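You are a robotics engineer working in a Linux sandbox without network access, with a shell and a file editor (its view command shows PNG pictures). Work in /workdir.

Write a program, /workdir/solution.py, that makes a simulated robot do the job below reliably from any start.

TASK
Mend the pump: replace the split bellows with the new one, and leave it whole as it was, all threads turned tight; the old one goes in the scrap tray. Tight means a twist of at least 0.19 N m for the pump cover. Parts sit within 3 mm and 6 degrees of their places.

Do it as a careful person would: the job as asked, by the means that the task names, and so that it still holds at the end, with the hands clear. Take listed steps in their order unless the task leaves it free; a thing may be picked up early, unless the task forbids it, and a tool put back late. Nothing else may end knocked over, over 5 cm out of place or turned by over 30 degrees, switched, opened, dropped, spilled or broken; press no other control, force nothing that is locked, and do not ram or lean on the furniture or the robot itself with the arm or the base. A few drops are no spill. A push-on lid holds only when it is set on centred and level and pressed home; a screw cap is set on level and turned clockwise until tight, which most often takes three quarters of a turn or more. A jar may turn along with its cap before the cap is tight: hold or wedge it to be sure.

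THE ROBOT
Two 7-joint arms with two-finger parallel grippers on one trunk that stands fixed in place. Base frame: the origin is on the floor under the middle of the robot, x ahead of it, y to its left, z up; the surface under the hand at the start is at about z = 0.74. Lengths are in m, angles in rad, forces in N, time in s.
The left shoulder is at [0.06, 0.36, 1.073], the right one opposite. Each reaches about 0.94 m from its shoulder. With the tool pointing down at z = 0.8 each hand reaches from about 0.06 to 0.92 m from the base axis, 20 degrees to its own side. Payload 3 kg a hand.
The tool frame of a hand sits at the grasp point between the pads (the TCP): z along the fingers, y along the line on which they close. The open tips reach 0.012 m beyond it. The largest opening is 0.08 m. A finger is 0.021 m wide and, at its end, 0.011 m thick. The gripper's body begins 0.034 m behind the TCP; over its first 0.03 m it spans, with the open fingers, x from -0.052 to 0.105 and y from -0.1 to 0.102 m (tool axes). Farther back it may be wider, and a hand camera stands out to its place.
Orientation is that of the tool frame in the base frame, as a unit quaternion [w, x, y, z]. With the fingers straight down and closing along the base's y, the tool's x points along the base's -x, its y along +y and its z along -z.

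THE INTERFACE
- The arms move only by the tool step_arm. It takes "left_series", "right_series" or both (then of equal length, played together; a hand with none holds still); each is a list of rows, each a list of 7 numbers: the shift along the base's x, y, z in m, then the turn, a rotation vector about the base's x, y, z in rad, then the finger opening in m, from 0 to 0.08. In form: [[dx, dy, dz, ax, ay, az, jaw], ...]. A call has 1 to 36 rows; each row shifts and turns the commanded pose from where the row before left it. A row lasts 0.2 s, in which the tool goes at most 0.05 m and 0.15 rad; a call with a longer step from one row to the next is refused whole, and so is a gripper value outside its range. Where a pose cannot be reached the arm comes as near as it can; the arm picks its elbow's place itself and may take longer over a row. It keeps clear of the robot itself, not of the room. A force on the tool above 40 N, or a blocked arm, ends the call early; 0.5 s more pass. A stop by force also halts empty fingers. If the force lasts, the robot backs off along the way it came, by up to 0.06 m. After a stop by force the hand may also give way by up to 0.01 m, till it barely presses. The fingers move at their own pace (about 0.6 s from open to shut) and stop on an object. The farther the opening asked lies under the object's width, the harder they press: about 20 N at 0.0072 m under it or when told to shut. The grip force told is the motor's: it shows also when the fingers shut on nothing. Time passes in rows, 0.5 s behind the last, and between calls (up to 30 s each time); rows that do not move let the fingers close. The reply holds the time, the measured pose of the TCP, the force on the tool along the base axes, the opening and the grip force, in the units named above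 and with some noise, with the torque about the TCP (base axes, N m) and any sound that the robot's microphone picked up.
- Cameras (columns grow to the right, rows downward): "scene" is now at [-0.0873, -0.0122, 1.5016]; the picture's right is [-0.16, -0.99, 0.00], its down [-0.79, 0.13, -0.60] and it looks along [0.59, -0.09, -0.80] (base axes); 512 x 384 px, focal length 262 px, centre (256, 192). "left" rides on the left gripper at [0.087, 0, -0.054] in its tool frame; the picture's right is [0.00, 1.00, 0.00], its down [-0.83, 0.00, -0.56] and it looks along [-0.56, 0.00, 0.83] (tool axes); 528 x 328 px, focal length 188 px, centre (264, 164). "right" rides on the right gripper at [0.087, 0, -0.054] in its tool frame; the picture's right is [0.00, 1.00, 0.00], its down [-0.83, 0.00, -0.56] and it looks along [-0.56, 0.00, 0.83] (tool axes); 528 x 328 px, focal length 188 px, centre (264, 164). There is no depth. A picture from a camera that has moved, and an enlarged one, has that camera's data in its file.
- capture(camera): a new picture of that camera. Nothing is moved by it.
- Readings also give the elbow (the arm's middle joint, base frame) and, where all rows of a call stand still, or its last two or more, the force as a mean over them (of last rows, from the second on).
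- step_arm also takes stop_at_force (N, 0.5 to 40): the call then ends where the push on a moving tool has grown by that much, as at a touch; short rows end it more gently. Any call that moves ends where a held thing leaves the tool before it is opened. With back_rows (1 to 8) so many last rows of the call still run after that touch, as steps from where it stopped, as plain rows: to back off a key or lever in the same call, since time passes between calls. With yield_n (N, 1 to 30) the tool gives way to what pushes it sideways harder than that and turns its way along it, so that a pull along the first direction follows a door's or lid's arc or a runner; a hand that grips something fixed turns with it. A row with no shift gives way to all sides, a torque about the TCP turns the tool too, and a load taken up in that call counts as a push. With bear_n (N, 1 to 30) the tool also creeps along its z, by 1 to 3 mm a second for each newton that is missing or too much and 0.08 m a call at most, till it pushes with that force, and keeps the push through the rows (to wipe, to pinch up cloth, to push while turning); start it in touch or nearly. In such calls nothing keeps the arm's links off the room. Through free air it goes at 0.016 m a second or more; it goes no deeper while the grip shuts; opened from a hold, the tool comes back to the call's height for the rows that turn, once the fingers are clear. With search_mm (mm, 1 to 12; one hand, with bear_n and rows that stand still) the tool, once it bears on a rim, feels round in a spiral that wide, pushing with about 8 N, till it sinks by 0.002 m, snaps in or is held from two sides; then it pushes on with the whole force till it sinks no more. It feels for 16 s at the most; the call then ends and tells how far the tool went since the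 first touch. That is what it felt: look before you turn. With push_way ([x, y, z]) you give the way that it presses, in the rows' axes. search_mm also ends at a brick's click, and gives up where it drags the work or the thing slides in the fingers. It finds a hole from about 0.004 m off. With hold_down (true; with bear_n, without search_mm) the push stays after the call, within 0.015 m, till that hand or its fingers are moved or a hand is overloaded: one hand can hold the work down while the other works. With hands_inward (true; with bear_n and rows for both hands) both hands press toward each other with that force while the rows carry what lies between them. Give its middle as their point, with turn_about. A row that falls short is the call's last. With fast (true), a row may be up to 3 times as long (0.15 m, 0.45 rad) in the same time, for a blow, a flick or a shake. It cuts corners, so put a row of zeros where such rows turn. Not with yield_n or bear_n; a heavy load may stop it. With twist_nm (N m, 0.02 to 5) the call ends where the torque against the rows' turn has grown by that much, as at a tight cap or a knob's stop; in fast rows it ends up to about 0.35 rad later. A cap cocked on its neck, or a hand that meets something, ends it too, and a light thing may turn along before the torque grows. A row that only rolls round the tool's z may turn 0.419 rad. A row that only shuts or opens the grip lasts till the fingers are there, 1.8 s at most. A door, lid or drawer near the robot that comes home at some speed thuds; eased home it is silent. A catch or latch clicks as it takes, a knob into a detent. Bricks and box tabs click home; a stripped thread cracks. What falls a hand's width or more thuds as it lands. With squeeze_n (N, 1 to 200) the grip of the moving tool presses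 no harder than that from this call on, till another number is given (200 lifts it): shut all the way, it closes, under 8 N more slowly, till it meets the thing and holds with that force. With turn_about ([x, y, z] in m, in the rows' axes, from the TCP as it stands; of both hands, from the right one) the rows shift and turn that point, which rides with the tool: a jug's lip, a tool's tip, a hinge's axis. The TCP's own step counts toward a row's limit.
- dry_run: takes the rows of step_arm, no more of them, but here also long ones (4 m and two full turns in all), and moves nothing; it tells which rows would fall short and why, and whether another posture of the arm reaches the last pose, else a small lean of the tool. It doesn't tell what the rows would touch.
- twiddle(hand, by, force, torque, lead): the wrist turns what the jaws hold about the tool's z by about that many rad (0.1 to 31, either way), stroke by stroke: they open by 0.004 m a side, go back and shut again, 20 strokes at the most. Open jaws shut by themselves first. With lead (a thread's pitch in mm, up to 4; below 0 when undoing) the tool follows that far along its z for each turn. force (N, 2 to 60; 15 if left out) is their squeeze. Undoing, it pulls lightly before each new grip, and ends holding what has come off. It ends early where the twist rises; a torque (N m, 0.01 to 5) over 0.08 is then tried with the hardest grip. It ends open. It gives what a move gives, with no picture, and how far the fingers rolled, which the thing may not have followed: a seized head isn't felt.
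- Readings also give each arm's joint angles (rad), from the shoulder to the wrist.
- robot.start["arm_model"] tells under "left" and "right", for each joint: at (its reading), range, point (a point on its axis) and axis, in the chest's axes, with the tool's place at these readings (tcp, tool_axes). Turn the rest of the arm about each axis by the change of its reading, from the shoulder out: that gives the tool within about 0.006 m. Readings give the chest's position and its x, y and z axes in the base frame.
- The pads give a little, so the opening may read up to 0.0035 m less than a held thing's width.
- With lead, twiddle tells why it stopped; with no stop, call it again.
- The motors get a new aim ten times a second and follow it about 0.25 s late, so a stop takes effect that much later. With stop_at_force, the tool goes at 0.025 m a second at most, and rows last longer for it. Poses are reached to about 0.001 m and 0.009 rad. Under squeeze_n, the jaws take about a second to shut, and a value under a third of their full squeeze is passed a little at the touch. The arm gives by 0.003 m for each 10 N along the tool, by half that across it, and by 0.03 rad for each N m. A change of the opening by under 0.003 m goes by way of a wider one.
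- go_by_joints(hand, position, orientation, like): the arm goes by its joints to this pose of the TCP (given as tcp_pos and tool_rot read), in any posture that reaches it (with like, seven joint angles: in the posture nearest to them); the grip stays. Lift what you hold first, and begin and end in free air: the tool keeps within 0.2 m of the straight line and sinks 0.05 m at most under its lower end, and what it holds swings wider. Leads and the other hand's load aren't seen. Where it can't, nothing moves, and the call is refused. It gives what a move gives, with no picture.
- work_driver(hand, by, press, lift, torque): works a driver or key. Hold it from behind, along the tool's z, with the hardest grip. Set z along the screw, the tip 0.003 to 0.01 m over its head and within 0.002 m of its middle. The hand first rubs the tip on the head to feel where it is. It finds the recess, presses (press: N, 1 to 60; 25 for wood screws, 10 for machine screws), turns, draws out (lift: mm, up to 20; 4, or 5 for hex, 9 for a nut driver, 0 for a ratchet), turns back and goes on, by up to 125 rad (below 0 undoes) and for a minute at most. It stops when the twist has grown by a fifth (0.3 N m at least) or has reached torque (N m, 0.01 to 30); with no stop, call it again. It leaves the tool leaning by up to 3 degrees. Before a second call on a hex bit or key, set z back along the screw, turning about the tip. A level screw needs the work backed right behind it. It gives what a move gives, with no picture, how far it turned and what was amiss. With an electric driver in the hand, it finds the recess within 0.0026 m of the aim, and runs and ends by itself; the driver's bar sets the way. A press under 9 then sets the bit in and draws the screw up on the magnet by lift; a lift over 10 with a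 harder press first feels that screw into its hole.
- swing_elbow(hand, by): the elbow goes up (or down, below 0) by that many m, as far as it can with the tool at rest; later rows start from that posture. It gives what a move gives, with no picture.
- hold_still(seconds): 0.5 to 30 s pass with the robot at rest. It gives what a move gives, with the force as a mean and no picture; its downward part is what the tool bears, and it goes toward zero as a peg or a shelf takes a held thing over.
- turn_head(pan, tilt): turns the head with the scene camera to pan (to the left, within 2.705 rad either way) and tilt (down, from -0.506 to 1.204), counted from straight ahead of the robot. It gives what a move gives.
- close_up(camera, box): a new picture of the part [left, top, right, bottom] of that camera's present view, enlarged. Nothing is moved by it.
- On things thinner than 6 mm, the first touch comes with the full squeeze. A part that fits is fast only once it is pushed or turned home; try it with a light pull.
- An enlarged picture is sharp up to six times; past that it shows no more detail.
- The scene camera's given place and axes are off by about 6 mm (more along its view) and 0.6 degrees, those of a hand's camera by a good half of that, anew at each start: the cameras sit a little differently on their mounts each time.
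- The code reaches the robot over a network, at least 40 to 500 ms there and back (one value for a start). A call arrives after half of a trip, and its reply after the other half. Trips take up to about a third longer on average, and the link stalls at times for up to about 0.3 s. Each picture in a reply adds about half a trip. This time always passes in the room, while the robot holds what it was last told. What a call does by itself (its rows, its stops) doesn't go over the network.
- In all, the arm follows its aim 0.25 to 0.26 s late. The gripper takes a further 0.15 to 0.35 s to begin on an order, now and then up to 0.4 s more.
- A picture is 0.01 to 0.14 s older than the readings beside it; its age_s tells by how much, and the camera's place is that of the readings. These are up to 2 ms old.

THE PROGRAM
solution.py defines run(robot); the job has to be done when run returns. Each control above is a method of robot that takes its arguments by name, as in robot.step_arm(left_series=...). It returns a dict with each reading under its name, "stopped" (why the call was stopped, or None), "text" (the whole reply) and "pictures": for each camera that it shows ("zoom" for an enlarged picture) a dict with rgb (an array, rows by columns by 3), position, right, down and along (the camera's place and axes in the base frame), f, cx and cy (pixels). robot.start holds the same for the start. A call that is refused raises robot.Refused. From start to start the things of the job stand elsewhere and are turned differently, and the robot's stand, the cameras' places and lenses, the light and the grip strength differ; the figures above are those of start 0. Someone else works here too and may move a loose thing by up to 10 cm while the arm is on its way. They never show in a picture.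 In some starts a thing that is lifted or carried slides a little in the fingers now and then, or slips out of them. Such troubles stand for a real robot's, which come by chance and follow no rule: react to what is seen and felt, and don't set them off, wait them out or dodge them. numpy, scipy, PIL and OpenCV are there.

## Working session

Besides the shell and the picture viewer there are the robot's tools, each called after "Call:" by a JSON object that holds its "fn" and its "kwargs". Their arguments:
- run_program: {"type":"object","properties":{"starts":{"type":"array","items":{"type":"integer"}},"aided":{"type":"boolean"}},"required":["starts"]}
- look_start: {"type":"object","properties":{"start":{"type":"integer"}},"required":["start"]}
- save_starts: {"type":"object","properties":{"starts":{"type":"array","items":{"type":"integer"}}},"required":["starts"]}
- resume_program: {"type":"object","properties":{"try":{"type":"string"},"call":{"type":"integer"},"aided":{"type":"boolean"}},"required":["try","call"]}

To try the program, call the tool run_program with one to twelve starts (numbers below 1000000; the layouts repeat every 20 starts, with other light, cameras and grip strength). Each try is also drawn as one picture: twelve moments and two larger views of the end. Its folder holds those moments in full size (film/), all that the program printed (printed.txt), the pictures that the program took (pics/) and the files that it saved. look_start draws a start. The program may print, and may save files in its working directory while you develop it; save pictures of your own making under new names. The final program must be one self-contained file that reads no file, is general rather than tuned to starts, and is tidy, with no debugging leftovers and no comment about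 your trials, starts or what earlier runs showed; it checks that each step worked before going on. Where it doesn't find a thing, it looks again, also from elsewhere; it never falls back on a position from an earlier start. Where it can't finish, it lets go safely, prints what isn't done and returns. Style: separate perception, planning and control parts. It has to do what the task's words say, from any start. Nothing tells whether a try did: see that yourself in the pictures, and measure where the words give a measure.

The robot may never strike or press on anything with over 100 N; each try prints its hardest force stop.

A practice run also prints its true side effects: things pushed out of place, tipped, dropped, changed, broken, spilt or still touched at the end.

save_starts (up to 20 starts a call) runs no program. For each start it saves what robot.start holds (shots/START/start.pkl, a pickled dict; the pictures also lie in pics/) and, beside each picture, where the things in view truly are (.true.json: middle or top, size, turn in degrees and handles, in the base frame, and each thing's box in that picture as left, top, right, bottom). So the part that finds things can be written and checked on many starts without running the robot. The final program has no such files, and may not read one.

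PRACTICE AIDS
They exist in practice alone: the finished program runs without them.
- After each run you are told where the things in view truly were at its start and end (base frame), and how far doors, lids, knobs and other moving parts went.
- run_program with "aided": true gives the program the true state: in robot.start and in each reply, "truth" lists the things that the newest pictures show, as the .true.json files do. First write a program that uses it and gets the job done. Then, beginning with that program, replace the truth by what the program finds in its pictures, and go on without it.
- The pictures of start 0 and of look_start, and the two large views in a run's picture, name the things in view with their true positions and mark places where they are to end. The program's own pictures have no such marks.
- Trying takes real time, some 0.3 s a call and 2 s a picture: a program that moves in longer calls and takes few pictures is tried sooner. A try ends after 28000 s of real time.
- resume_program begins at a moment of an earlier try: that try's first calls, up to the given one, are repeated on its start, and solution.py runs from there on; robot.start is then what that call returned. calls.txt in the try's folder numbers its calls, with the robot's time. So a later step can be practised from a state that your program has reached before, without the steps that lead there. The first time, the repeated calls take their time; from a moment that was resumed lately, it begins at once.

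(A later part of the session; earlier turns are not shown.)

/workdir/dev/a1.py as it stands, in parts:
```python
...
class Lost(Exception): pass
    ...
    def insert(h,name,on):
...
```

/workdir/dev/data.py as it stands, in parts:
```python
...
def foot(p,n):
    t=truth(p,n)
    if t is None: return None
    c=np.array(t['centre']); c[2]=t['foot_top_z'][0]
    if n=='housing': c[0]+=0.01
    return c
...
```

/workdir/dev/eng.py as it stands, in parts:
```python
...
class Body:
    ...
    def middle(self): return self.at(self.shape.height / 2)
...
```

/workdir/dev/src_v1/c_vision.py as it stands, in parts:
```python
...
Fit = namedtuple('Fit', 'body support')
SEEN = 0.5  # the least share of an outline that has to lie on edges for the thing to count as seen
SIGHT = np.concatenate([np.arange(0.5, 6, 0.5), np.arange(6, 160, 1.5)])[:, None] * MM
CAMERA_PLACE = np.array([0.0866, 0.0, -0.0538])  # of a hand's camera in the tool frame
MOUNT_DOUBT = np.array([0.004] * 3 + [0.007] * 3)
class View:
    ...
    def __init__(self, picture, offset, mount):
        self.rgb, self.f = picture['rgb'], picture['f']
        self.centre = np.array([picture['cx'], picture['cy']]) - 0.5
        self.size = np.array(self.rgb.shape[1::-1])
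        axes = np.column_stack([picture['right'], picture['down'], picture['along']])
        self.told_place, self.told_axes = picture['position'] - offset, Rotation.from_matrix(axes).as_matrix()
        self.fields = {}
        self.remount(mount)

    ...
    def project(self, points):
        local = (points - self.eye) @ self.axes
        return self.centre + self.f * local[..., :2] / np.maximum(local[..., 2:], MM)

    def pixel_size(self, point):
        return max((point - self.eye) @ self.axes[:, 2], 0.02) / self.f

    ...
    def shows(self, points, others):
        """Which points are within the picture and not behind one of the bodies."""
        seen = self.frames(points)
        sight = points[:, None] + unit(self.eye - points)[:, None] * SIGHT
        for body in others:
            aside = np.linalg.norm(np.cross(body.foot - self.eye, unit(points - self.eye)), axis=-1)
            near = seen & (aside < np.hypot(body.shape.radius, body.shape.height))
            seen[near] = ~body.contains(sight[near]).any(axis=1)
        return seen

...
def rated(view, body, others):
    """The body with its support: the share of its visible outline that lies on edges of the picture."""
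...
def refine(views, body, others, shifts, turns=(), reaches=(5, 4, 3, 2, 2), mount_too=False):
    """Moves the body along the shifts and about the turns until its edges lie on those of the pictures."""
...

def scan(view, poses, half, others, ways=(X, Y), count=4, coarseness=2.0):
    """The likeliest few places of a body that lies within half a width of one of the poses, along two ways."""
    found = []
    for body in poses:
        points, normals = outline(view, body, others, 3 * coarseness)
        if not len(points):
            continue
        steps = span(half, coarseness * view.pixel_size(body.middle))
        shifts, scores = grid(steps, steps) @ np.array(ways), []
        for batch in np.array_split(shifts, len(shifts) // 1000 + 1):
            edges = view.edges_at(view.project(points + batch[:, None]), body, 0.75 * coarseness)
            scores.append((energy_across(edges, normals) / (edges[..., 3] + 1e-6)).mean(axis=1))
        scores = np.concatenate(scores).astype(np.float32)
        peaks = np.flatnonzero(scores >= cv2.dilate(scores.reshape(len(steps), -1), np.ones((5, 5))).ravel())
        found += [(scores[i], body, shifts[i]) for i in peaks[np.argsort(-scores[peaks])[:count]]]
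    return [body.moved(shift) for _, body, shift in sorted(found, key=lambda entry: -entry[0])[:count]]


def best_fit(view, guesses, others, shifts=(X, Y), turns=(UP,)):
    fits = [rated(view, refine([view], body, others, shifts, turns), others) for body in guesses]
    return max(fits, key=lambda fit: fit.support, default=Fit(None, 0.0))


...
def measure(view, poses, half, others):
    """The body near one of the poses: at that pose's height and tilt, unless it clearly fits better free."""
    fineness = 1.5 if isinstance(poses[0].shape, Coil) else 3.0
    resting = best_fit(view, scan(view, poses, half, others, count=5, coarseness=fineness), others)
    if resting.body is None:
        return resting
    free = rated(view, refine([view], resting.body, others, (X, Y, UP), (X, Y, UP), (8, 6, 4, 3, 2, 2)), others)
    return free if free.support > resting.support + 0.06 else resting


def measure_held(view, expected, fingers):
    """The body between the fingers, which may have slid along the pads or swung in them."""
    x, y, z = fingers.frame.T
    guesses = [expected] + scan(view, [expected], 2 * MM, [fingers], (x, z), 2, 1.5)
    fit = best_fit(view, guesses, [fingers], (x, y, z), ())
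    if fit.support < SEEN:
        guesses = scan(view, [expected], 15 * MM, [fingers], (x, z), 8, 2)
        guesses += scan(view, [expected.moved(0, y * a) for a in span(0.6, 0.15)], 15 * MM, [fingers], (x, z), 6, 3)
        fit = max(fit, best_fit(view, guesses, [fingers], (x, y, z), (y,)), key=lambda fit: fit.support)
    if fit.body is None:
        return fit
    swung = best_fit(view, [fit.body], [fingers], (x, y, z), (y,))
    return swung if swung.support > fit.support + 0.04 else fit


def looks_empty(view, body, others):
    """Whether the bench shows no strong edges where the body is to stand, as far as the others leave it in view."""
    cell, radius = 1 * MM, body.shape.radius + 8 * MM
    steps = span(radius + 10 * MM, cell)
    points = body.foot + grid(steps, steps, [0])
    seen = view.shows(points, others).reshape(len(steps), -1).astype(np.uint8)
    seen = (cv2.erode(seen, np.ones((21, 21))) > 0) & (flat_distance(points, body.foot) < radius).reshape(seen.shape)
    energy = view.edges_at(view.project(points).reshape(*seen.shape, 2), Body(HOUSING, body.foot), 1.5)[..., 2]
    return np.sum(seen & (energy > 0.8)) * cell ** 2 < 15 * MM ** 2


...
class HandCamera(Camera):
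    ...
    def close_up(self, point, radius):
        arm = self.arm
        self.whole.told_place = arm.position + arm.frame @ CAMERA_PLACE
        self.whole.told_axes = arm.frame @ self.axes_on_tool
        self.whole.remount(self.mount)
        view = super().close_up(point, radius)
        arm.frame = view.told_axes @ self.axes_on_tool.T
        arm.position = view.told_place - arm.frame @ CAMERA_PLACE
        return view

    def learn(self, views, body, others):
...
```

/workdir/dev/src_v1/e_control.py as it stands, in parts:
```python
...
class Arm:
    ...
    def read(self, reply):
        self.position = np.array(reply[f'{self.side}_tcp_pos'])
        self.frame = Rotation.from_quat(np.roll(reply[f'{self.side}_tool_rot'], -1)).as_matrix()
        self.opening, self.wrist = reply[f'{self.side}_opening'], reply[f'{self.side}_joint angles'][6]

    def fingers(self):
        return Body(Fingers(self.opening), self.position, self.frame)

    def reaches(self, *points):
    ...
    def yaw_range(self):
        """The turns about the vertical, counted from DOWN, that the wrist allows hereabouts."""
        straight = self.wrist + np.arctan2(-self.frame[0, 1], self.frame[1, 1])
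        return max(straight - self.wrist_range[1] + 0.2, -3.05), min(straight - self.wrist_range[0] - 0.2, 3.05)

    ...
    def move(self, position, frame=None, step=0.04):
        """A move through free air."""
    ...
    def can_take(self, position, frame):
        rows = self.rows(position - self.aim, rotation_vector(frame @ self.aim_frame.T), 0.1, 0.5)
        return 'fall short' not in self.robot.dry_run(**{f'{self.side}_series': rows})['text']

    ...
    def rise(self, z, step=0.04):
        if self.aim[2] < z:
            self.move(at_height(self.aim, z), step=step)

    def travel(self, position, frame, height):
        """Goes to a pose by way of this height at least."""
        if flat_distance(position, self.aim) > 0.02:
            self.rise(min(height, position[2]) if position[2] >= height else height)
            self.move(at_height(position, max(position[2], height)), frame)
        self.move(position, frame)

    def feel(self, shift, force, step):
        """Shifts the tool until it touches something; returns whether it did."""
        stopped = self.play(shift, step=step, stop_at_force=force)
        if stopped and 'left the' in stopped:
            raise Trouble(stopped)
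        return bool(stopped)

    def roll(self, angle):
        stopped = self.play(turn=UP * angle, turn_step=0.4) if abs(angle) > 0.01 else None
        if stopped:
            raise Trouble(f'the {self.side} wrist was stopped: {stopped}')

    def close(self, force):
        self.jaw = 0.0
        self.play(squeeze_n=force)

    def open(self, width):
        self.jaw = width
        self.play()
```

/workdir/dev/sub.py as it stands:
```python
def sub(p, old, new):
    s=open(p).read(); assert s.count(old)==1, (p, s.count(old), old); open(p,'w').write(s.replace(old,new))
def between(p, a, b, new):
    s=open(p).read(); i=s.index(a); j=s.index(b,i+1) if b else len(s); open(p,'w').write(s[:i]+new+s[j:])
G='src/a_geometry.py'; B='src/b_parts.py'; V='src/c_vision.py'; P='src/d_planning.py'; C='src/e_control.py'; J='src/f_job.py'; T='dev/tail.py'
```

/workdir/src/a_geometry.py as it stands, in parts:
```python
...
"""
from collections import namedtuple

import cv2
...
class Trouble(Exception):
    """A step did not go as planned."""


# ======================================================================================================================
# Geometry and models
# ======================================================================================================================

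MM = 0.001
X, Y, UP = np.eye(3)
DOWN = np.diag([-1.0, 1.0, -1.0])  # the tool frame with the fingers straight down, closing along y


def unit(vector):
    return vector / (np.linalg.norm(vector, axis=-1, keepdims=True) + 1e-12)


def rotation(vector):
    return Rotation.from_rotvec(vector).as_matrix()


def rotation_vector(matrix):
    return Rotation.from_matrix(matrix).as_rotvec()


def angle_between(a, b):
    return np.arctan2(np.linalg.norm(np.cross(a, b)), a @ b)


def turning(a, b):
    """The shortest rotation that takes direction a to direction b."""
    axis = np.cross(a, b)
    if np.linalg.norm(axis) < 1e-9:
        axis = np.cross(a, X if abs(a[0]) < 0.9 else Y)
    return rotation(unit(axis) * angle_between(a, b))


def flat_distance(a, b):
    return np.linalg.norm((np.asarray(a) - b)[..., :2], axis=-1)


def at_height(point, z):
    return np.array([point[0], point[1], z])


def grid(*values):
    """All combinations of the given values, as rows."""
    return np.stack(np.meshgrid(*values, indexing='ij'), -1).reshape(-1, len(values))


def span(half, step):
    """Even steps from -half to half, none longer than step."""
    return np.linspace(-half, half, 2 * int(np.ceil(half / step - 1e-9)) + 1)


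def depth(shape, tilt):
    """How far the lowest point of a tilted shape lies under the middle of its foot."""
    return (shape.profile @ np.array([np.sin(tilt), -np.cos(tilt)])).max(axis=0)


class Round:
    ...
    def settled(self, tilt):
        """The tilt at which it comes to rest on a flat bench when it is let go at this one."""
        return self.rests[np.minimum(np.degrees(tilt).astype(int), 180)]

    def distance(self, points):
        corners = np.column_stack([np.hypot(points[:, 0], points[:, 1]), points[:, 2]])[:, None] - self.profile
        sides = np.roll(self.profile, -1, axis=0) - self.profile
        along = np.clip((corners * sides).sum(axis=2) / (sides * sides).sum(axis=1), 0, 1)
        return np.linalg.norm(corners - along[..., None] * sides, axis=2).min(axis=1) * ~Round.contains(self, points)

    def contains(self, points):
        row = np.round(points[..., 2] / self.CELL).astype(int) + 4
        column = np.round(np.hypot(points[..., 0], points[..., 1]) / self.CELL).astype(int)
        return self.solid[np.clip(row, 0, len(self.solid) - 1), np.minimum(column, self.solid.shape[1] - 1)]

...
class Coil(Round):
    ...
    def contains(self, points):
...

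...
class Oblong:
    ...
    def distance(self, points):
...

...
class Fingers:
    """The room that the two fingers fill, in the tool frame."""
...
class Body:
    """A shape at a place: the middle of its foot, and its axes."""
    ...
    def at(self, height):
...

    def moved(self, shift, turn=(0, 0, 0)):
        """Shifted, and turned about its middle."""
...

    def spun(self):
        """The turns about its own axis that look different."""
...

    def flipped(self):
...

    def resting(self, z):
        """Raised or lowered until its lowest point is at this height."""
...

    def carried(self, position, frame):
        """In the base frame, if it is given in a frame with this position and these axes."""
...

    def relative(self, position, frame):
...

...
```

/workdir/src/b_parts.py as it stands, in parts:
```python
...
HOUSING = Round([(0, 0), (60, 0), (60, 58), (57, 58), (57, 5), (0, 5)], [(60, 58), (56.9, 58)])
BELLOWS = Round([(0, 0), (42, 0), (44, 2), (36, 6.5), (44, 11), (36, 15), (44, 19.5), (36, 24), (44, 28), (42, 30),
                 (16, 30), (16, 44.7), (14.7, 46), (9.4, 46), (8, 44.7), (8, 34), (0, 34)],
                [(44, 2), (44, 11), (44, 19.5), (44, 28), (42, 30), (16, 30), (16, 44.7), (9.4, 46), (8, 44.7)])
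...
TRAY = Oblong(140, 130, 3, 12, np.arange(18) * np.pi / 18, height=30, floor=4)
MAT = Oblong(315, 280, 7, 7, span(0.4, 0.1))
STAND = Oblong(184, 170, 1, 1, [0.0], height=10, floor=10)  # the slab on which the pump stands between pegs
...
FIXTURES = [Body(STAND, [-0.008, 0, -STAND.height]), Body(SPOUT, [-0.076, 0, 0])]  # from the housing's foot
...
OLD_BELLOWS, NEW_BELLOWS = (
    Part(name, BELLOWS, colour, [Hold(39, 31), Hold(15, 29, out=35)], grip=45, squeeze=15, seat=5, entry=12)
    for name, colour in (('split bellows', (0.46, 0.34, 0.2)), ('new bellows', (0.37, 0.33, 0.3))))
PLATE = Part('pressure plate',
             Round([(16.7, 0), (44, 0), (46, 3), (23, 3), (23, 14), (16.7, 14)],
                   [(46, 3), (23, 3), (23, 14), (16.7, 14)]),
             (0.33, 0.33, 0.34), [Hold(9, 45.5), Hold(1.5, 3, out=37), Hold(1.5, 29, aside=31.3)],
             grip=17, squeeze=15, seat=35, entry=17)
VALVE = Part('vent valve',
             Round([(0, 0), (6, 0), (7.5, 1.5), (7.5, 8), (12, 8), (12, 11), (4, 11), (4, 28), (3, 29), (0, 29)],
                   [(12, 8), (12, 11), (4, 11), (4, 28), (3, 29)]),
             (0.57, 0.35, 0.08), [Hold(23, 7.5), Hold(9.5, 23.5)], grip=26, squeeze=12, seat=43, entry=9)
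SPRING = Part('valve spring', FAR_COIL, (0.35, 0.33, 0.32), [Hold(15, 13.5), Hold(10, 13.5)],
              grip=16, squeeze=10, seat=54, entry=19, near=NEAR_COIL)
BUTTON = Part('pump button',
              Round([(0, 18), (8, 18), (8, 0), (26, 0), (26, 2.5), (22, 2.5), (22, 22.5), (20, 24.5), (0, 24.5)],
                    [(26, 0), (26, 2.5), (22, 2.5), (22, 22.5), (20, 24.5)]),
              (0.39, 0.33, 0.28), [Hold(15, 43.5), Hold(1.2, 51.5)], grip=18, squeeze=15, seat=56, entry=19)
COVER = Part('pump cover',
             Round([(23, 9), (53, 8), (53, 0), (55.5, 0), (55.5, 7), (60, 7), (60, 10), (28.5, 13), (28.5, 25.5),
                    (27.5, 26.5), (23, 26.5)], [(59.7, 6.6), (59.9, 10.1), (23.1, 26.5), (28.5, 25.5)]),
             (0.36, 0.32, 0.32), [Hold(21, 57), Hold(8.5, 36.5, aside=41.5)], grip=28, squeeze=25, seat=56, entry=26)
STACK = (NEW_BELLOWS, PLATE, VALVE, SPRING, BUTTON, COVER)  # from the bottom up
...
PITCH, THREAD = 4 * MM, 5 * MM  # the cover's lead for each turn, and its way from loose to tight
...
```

```bash
cd /workdir && python3 - <<'E'
import sys; sys.path.insert(0,'dev')
from sub import *
sub(G,'''from collections import namedtuple
''','''import heapq
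from collections import namedtuple
from functools import lru_cache
''')
sub(G,'''    """A step did not go as planned."""
''','''    """A step did not go as planned, and is to be tried again."""


class Stuck(Exception):
    """There is no way on."""
''')
sub(G,'''def flat_distance(''','''def heading(frame):
    """The turn of the tool about the vertical, counted from DOWN."""
    return np.arctan2(-frame[0, 1], frame[1, 1])


def flat_distance(''')
sub(V,'''        self.fields = {}
''','''        self.fields, self.foreground = {}, []
''')
sub(V,'''        for body in others:
            aside =''','''        for body in (*others, *self.foreground):
            aside =''')
between(V,'def measure_held(','def looks_empty','''def measure_held(view, expected, tool):
    """The body between the fingers, which may have slid along the pads or swung in them."""
    x, y, z = tool.T
    guesses = [expected] + scan(view, [expected], 2 * MM, [], (x, z), 2, 1.5)
    fit = best_fit(view, guesses, [], (x, y, z), ())
    if fit.support < SEEN:
        guesses = scan(view, [expected], 15 * MM, [], (x, z), 8, 2)
        guesses += scan(view, [expected.moved(0, y * swing) for swing in span(0.6, 0.15)], 15 * MM, [], (x, z), 6, 3)
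        fit = max(fit, best_fit(view, guesses, [], (x, y, z), (y,)), key=lambda fit: fit.support)
    if fit.body is None:
        return fit
    swung = best_fit(view, [fit.body], [], (x, y, z), (y,))
    return swung if swung.support > fit.support + 0.04 else fit


def measure_twice(views, guess, others):
    """The body near the guess, in any pose, as two pictures from different places agree on it."""
    first, second = views
    body = measure(first, guess.spun(), 0.015, others).body or guess
    guesses = [body] + scan(second, [body], 0.02, others, (unit(body.middle - first.eye), X), 2, 2)
    bodies = [refine(views, body, others, *FREE) for body in guesses]
    return max((Fit(body, min(rated(view, body, others).support for view in views)) for body in bodies),
               key=lambda fit: fit.support)


def colour_of(view, body, others):
    """The shares of red, green and blue in what the picture shows of the body."""
    points = body.filling()
    columns, rows = np.round(view.project(points[view.shows(points, others)])).astype(int).T
    colour = np.median(view.rgb[rows, columns], axis=0) + 5 if len(rows) else np.ones(3)
    return colour / colour.sum()


def could_be(part, view, body, others):
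    """Whether the body has the part's colour, and takes no room that other things fill."""
    points = body.filling()
    if np.any([other.contains(points) for other in others], axis=0).mean() > 0.25:
        return False
    colour = colour_of(view, body, others)
    error, least = np.linalg.norm(colour - part.colour), min(np.linalg.norm(colour - twin.colour) for twin in
                                                             (OLD_BELLOWS, NEW_BELLOWS))
    return error < 0.13 and not (part.shape is BELLOWS and error > least)


def tumbled(shape, place, tilts):
    """The shape at these tilts toward all sides, with its middle over the place and its lowest point at its height."""
    poses = []
    for tilt in tilts:
        for bearing in np.linspace(0, 2 * np.pi, 1 + int(28 * np.sin(tilt)), endpoint=False):
            body = Body(shape, place, rotation(UP * bearing) @ rotation(Y * tilt))
            poses.append(body.moved(place - body.middle).resting(place[2]))
    return poses + poses[0].spun()[2::2]


def sightings(part, view, poses, half, others):
    """What looks like the part within half a width of the poses, likeliest first."""
    coarseness = 1.5 if part is SPRING else np.clip(part.shape.radius / view.pixel_size(poses[0].middle) / 12, 2, 5)
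    guesses = (body for body in scan(view, poses, half, [], count=80, coarseness=coarseness, each=3)
               if could_be(part, view, body, others))
    fits = [rated(view, refine([view], body, others, *FREE), others) for body, _ in zip(guesses, range(10))]
    return [fit.body for fit in sorted(fits, key=lambda fit: -fit.support) if fit.support >= SEEN - 0.05]


''')
sub(V,'''def scan(view, poses, half, others, ways=(X, Y), count=4, coarseness=2.0):''','''def scan(view, poses, half, others, ways=(X, Y), count=4, coarseness=2.0, each=8):''')
sub(V,'peaks[np.argsort(-scores[peaks])[:count]]]','peaks[np.argsort(-scores[peaks])[:each]]]')
sub(V,'refine([view], resting.body, others, (X, Y, UP), (X, Y, UP), (8, 6, 4, 3, 2, 2))','refine([view], resting.body, others, *FREE)')
sub(V,'''CAMERA_PLACE = ''','''FREE = (X, Y, UP), (X, Y, UP), (8, 6, 4, 3, 2, 2)  # the shifts, turns and reaches of a fit without bounds
CAMERA_PLACE = ''')
sub(V,'''        arm.position = view.told_place - arm.frame @ CAMERA_PLACE
''','''        arm.position = view.told_place - arm.frame @ CAMERA_PLACE
        view.foreground.append(Body(Fingers(arm.opening), arm.position, arm.frame))
''')
sub(G,'''    def distance(self, points):
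        return self.shape.distance((points - self.foot) @ self.frame)
''','''    def distance(self, points):
        return self.shape.distance((points - self.foot) @ self.frame)

    def filling(self):
        """Points spread through the body."""
        across, along = np.linspace(-1, 1, 14) * self.shape.radius, np.linspace(0.05, 0.95, 10) * self.shape.height
        points = self.foot + grid(across, across, along) @ self.frame.T
        return points[self.contains(points)]
''')

open(P,'w').write('''# ======================================================================================================================
# Planning
# ======================================================================================================================

REACH = 0.77  # from the shoulder, with the fingers down
LEAN = 0.93  # the most that the fingers lean from the vertical
ROOM = 6 * MM  # wanted between the hand and other things
SPINS = [rotation(UP * angle) for angle in np.arange(24) * np.pi / 12]
TILE = 0.065  # half the width of what one picture of a search covers

# Where each part is best laid, from the middle of the mat: the flat ones on the side away from the pump.
PARKING = {COVER: (0.07, -0.055), PLATE: (-0.07, -0.07), BUTTON: (0.085, 0.055), VALVE: (0.0, 0.035),
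           SPRING: (-0.075, 0.035), OLD_BELLOWS: (0.0, 0.08), NEW_BELLOWS: (0.0, 0.08)}

Load = namedtuple('Load', 'part hold grip')  # a part in the hand, where the pads take it, its pose in the tool frame
Plan = namedtuple('Plan', 'position frame load')


class Bench:
    """What is known of the things on the bench."""

    def __init__(self, pump, mat, tray, new_bellows):
        self.housing, self.mat, self.tray = Body(HOUSING, pump.foot), mat, tray
        self.fixtures = [body.moved(pump.foot) for body in FIXTURES]
        self.height = pump.foot[2] - STAND.height
        self.parts = {part: self.seat(part) for part in (OLD_BELLOWS, *STACK)}
        self.parts[COVER], self.parts[NEW_BELLOWS] = self.seat(COVER).moved(-THREAD * UP), new_bellows
        self.left_end = max(tray.foot[1], new_bellows.foot[1])  # so far the bench is known to go

    def seat(self, part):
        return Body(part.shape, self.housing.at(part.seat))

    def bodies(self, *but):
        """All things but the given parts and bodies."""
        parts = [body for part, body in self.parts.items() if part not in but]
        return [body for body in (self.housing, self.tray, *self.fixtures, *parts) if body not in but]

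    def in_pump(self, body):
        return flat_distance(body.middle, self.housing.foot) < HOUSING.radius

    def in_tray(self, body):
        local = body.relative(self.tray.foot, self.tray.frame)
        return np.all(np.abs(local.filling()[:, :2]) < TRAY.outer) and local.lowest < TRAY.floor + 4 * MM

    def is_parked(self, part):
        body = self.parts[part]
        return (body.tilt < 0.1 and flat_distance(body.middle, self.housing.foot) > 0.11
                and flat_distance(body.middle, self.tray.foot) > 0.09 and body.lowest < self.height + 6 * MM)

    def is_seated(self, part):
        body, seat = self.parts[part], self.seat(part)
        play = 1.5 * MM if part is NEW_BELLOWS else 2.5 * MM
        return (flat_distance(body.middle, seat.middle) < play and abs(body.middle[2] - seat.middle[2]) < 2 * MM
                and body.tilt < 0.06)

    def highest(self):
        return max(body.highest for body in self.bodies())

    def travel_height(self):
        """For the TCP of an empty hand."""
        return max(self.height + 0.125, self.highest() + 0.03)

    def carry_height(self, load, first, last):
        """For the TCP, so that hand and load clear everything while the tool turns from one frame to the other."""
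        turn = rotation_vector(last @ first.T)
        frames = [rotation(turn * share) @ first for share in np.linspace(0, 1, 5)]
        lowest = min(min(load.grip.carried(0, frame).lowest, (hand_points(load.hold.opening) @ frame[2]).min())
                     for frame in frames)
        return self.highest() + 14 * MM - lowest

    def clearance(self, plan):
        """The least distance between the hand and the other things, at the pose and backed off from it."""
        points = hand_points(plan.load.hold.opening)
        points = plan.position + np.vstack([points, points - standoff(plan.load) * UP]) @ plan.frame.T
        if points[:, 2].min() < self.height + MM:
            return 0.0
        gaps = [ROOM]
        for body in self.bodies(plan.load.part):
            near = np.linalg.norm(points - body.middle, axis=1) < body.shape.radius + body.shape.height + ROOM
            gaps.extend(body.distance(points[near]))
        return min(gaps)

    def free_places(self, part, arms, roomy):
        """Places for the part that all these arms reach, best first: on the mat, and if asked far from all things."""
        steps = span(0.4, 0.01)
        points = at_height(self.housing.foot, self.height) + grid(steps, steps, [0])
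        radius = max(part.shape.radius, 0.03)
        inset = MAT.inner - np.abs((points - self.mat.foot) @ self.mat.frame)[:, :2] - radius - 0.015
        gap = np.min([flat_distance(points, body.middle) - body.shape.radius for body in self.bodies(part)
                      if not self.in_pump(body)], axis=0) - radius
        from_pump = flat_distance(points, self.housing.foot)
        between = (points[:, 1] > self.mat.foot[1]) & (points[:, 1] < self.left_end)
        usable = (inset[:, 0] > 0) & ((inset[:, 1] > 0) | between) & (gap > 0.012) & (from_pump > radius + 0.13)
        for arm in arms:
            usable &= flat_distance(points, arm.shoulder) < REACH - 0.02
        wish = self.mat.foot + self.mat.frame @ [*PARKING[part], 0]
        cost = (flat_distance(points, wish) + 0.3 * (inset[:, 1] < 0) + 3 * np.maximum(0.03 + 0.1 * roomy - gap, 0)
                + 3 * np.maximum(0.18 + 0.07 * roomy - from_pump, 0))
        places = []
        for point in points[usable][np.argsort(cost[usable])]:
            if all(flat_distance(point, place) > 0.04 for place in places):
                places.append(point)
        return places

    def search_areas(self, part):
        """Where to look for a lost part, nearest first, each place with the heights and tilts that it may have there."""
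        centre, lost = at_height(self.housing.foot, self.height), self.parts[part].middle
        tilts, rests = span(np.pi / 2, 0.22) + np.pi / 2, np.unique(part.shape.rests)
        if part is SPRING:
            tilts, rests = tilts[tilts < 1.6], rests[rests < 1.6]
        tiles = centre + grid([-1, 0, 1], np.arange(-4, 4), [0]) * 2 * TILE
        tiles = sorted(tiles, key=lambda tile: flat_distance(tile, lost))
        areas = [(tile, [self.height], rests) for tile in tiles]
        areas.append((centre, self.housing.foot[2] + np.array([0.006, 0.028, 0.048]), tilts))
        areas.sort(key=lambda area: flat_distance(area[0], lost))
        return areas + [(tile, [self.height + 5 * MM], tilts) for tile in tiles]


def finger_points(inner, outer, step):
    """Points on the two fingers, in the tool frame, as their faces go from one opening to another."""
    sides = np.linspace(inner / 2, outer / 2 + 0.011, 1 + int(np.ceil(((outer - inner) / 2 + 0.011) / step)))
    points = grid(span(0.0105, step), sides, span(0.023, step) - 0.011)
    points[:, 1] += 0.3 * (0.012 - points[:, 2]) * (points[:, 1] == sides[-1])
    return np.vstack([points, points * [1, -1, 1]])


@lru_cache(None)
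def hand_points(opening):
    """Points on the fingers, the gripper's body and the camera, in the tool frame."""
    across = span(0.102, 0.015)
    box_and_camera = [(-0.052, -0.044), (-0.052, -0.065), (0.055, -0.05), (0.078, -0.036), (0.096, -0.047),
                      (0.106, -0.062)]
    return np.vstack([finger_points(opening, opening, 0.011), grid(span(0.032, 0.016), across, [-0.034]),
                      grid([-0.032, 0.032], across, [-0.05, -0.07, -0.1]),
                      *(grid([x], span(0.03, 0.015), [z]) for x, z in box_and_camera)])


def standoff(load):
    """How far the hand has to back off until its fingers are clear of the part."""
    return 0.022 - load.grip.lowest


def is_usual(load):
    return load.hold is load.part.holds[0] and load.grip.tilt > np.pi - 0.45


def ways_down(load):
    """Which ways in the tool frame can point up as the load is put on a flat bench, each with its cost.

    It is best if the part stands at once; else if it drops to its foot; else if it comes to rest nearer to that.
    """
    shape, grip = load.part.shape, load.grip
    leans = span(LEAN, 0.07)[:, None]
    ups = np.vstack([grip.axis, *(np.sin(leans) * way - np.cos(leans) * UP for way in (X, Y))])
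    tilts = np.arccos(np.clip(ups @ grip.axis, -1, 1))
    clear = (hand_points(load.hold.opening) @ ups.T).min(axis=0) > ups @ grip.foot - depth(shape, tilts) + 1.5 * MM
    rests = shape.settled(tilts + 0.15)
    costs = 3 * rests + 2 * np.abs(tilts - rests) + 0.2 * np.arccos(-ups[:, 2])
    usable = np.flatnonzero(clear & (-ups[:, 2] > np.cos(LEAN) - 1e-6))
    return [(costs[i], ups[i]) for i in usable[np.argsort(costs[usable])]]


@lru_cache(None)
def loads_for(part):
    """The ways to hold the part, each with its cost: the usual ones, and others for a part that has fallen."""
    loads = []
    for lean in (0.0, 0.35, -0.35):
        frame = rotation(Y * lean) @ DOWN
        grip = Body(part.shape, -frame[:, 2] * (part.grip + 0.01 * abs(lean)), frame)
        loads.append((abs(lean), Load(part, part.holds[0], grip)))
    for hold in part.holds:
        swept = np.vstack([finger_points(hold.width + 5 * MM, hold.opening, 3.6 * MM), hand_points(hold.opening)])
        for spin, lean, x, z in grid([0, np.pi], np.arange(19) * np.pi / 18, [-7.5, 0, 7.5], [1, 5, 9]):
            frame = rotation(UP * spin) @ rotation(Y * lean) @ hold.axes
            load = Load(part, hold, Body(part.shape, np.array([x, 0, z]) * MM - frame @ hold.contact, frame))
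            ways = ways_down(load) if load.grip.distance(swept).min() > 1.2 * MM else []
            if ways:
                righting = ways[0][0] * (0.1 if part is OLD_BELLOWS else 1)
                loads.append((1 + righting + 0.03 * (abs(x) + z), load))
    return loads


def ranked(bench, options, yaw_range):
    """Of plans with their costs, those in which the hand touches nothing, best first."""
    queue = [(cost + 0.1 * abs(heading(plan.frame)) + 0.3 * (1 + plan.frame[2, 2]), False, index, plan)
             for index, (cost, plan) in enumerate(options)
             if yaw_range[0] < heading(plan.frame) < yaw_range[1] and -plan.frame[2, 2] > np.cos(LEAN) - 1e-6]
    heapq.heapify(queue)
    while queue:
        cost, checked, index, plan = heapq.heappop(queue)
        if checked:
            yield plan
        elif (room := bench.clearance(plan)) > MM:
            heapq.heappush(queue, (cost + 100 * (ROOM - room), True, index, plan))


def pick_options(part, body):
    for end in [body, body.flipped()] if part is SPRING else [body]:
        level = unit(np.cross(UP, end.axis)) if np.sin(end.tilt) > 0.15 else turning(UP, end.axis) @ Y
        axes = np.column_stack([np.cross(level, end.axis), level, end.axis])
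        for cost, load in loads_for(part):
            for spin in SPINS:
                frame = axes @ spin @ load.grip.frame.T
                yield cost, Plan(end.foot - frame @ load.grip.foot, frame, load)


def put_options(load, place, upright):
    """A part that cannot be stood up is laid crosswise, as the hand can then lean either way to take it again."""
    for cost, up in [(0.0, load.grip.axis)] if upright else ways_down(load):
        level = turning(DOWN @ up, UP) @ DOWN
        for frame in (spin @ level for spin in SPINS):
            body = load.grip.carried(0, frame)
            lengthwise = abs(body.axis[0]) * (body.shape.settled(body.tilt) > 0)
            yield cost + 0.5 * lengthwise, Plan(place - at_height(body.foot, body.lowest), frame, load)


''')

sub(C,'''        self.opening, self.wrist = reply[f'{self.side}_opening'], reply[f'{self.side}_joint angles'][6]

    def fingers(self):
        return Body(Fingers(self.opening), self.position, self.frame)
''','''        self.opening, self.joints = reply[f'{self.side}_opening'], reply[f'{self.side}_joint angles']
''')
sub(C,"self.wrist + np.arctan2(-self.frame[0, 1], self.frame[1, 1])","self.joints[6] + heading(self.frame)")
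sub(C,"return 'fall short' not in self.robot","return 'every row is in reach' in self.robot")
between(C,'    def travel(self','    def feel(self','''    def travel(self, position, frame, height):
        """Goes to a pose; unless it is nearly there, by way of this height at least."""
        if flat_distance(position, self.aim) > 0.02 or np.linalg.norm(rotation_vector(frame @ self.aim_frame.T)) > 0.2:
            self.rise(height)
            self.move(at_height(position, max(position[2], height)), frame)
        self.move(position, frame)

    def back_off(self, distance):
        self.move(self.aim - self.aim_frame[:, 2] * distance, step=0.02)

''')
between(C,'    def roll(self','    def close(self','''    def roll(self, angle):
        stopped = self.play(turn=UP * angle, turn_step=0.4) if abs(angle) > 0.01 else None
        if stopped:
            raise Trouble(f'the {self.side} wrist was stopped: {stopped}')

''')
E
```

```text
(no output)
```

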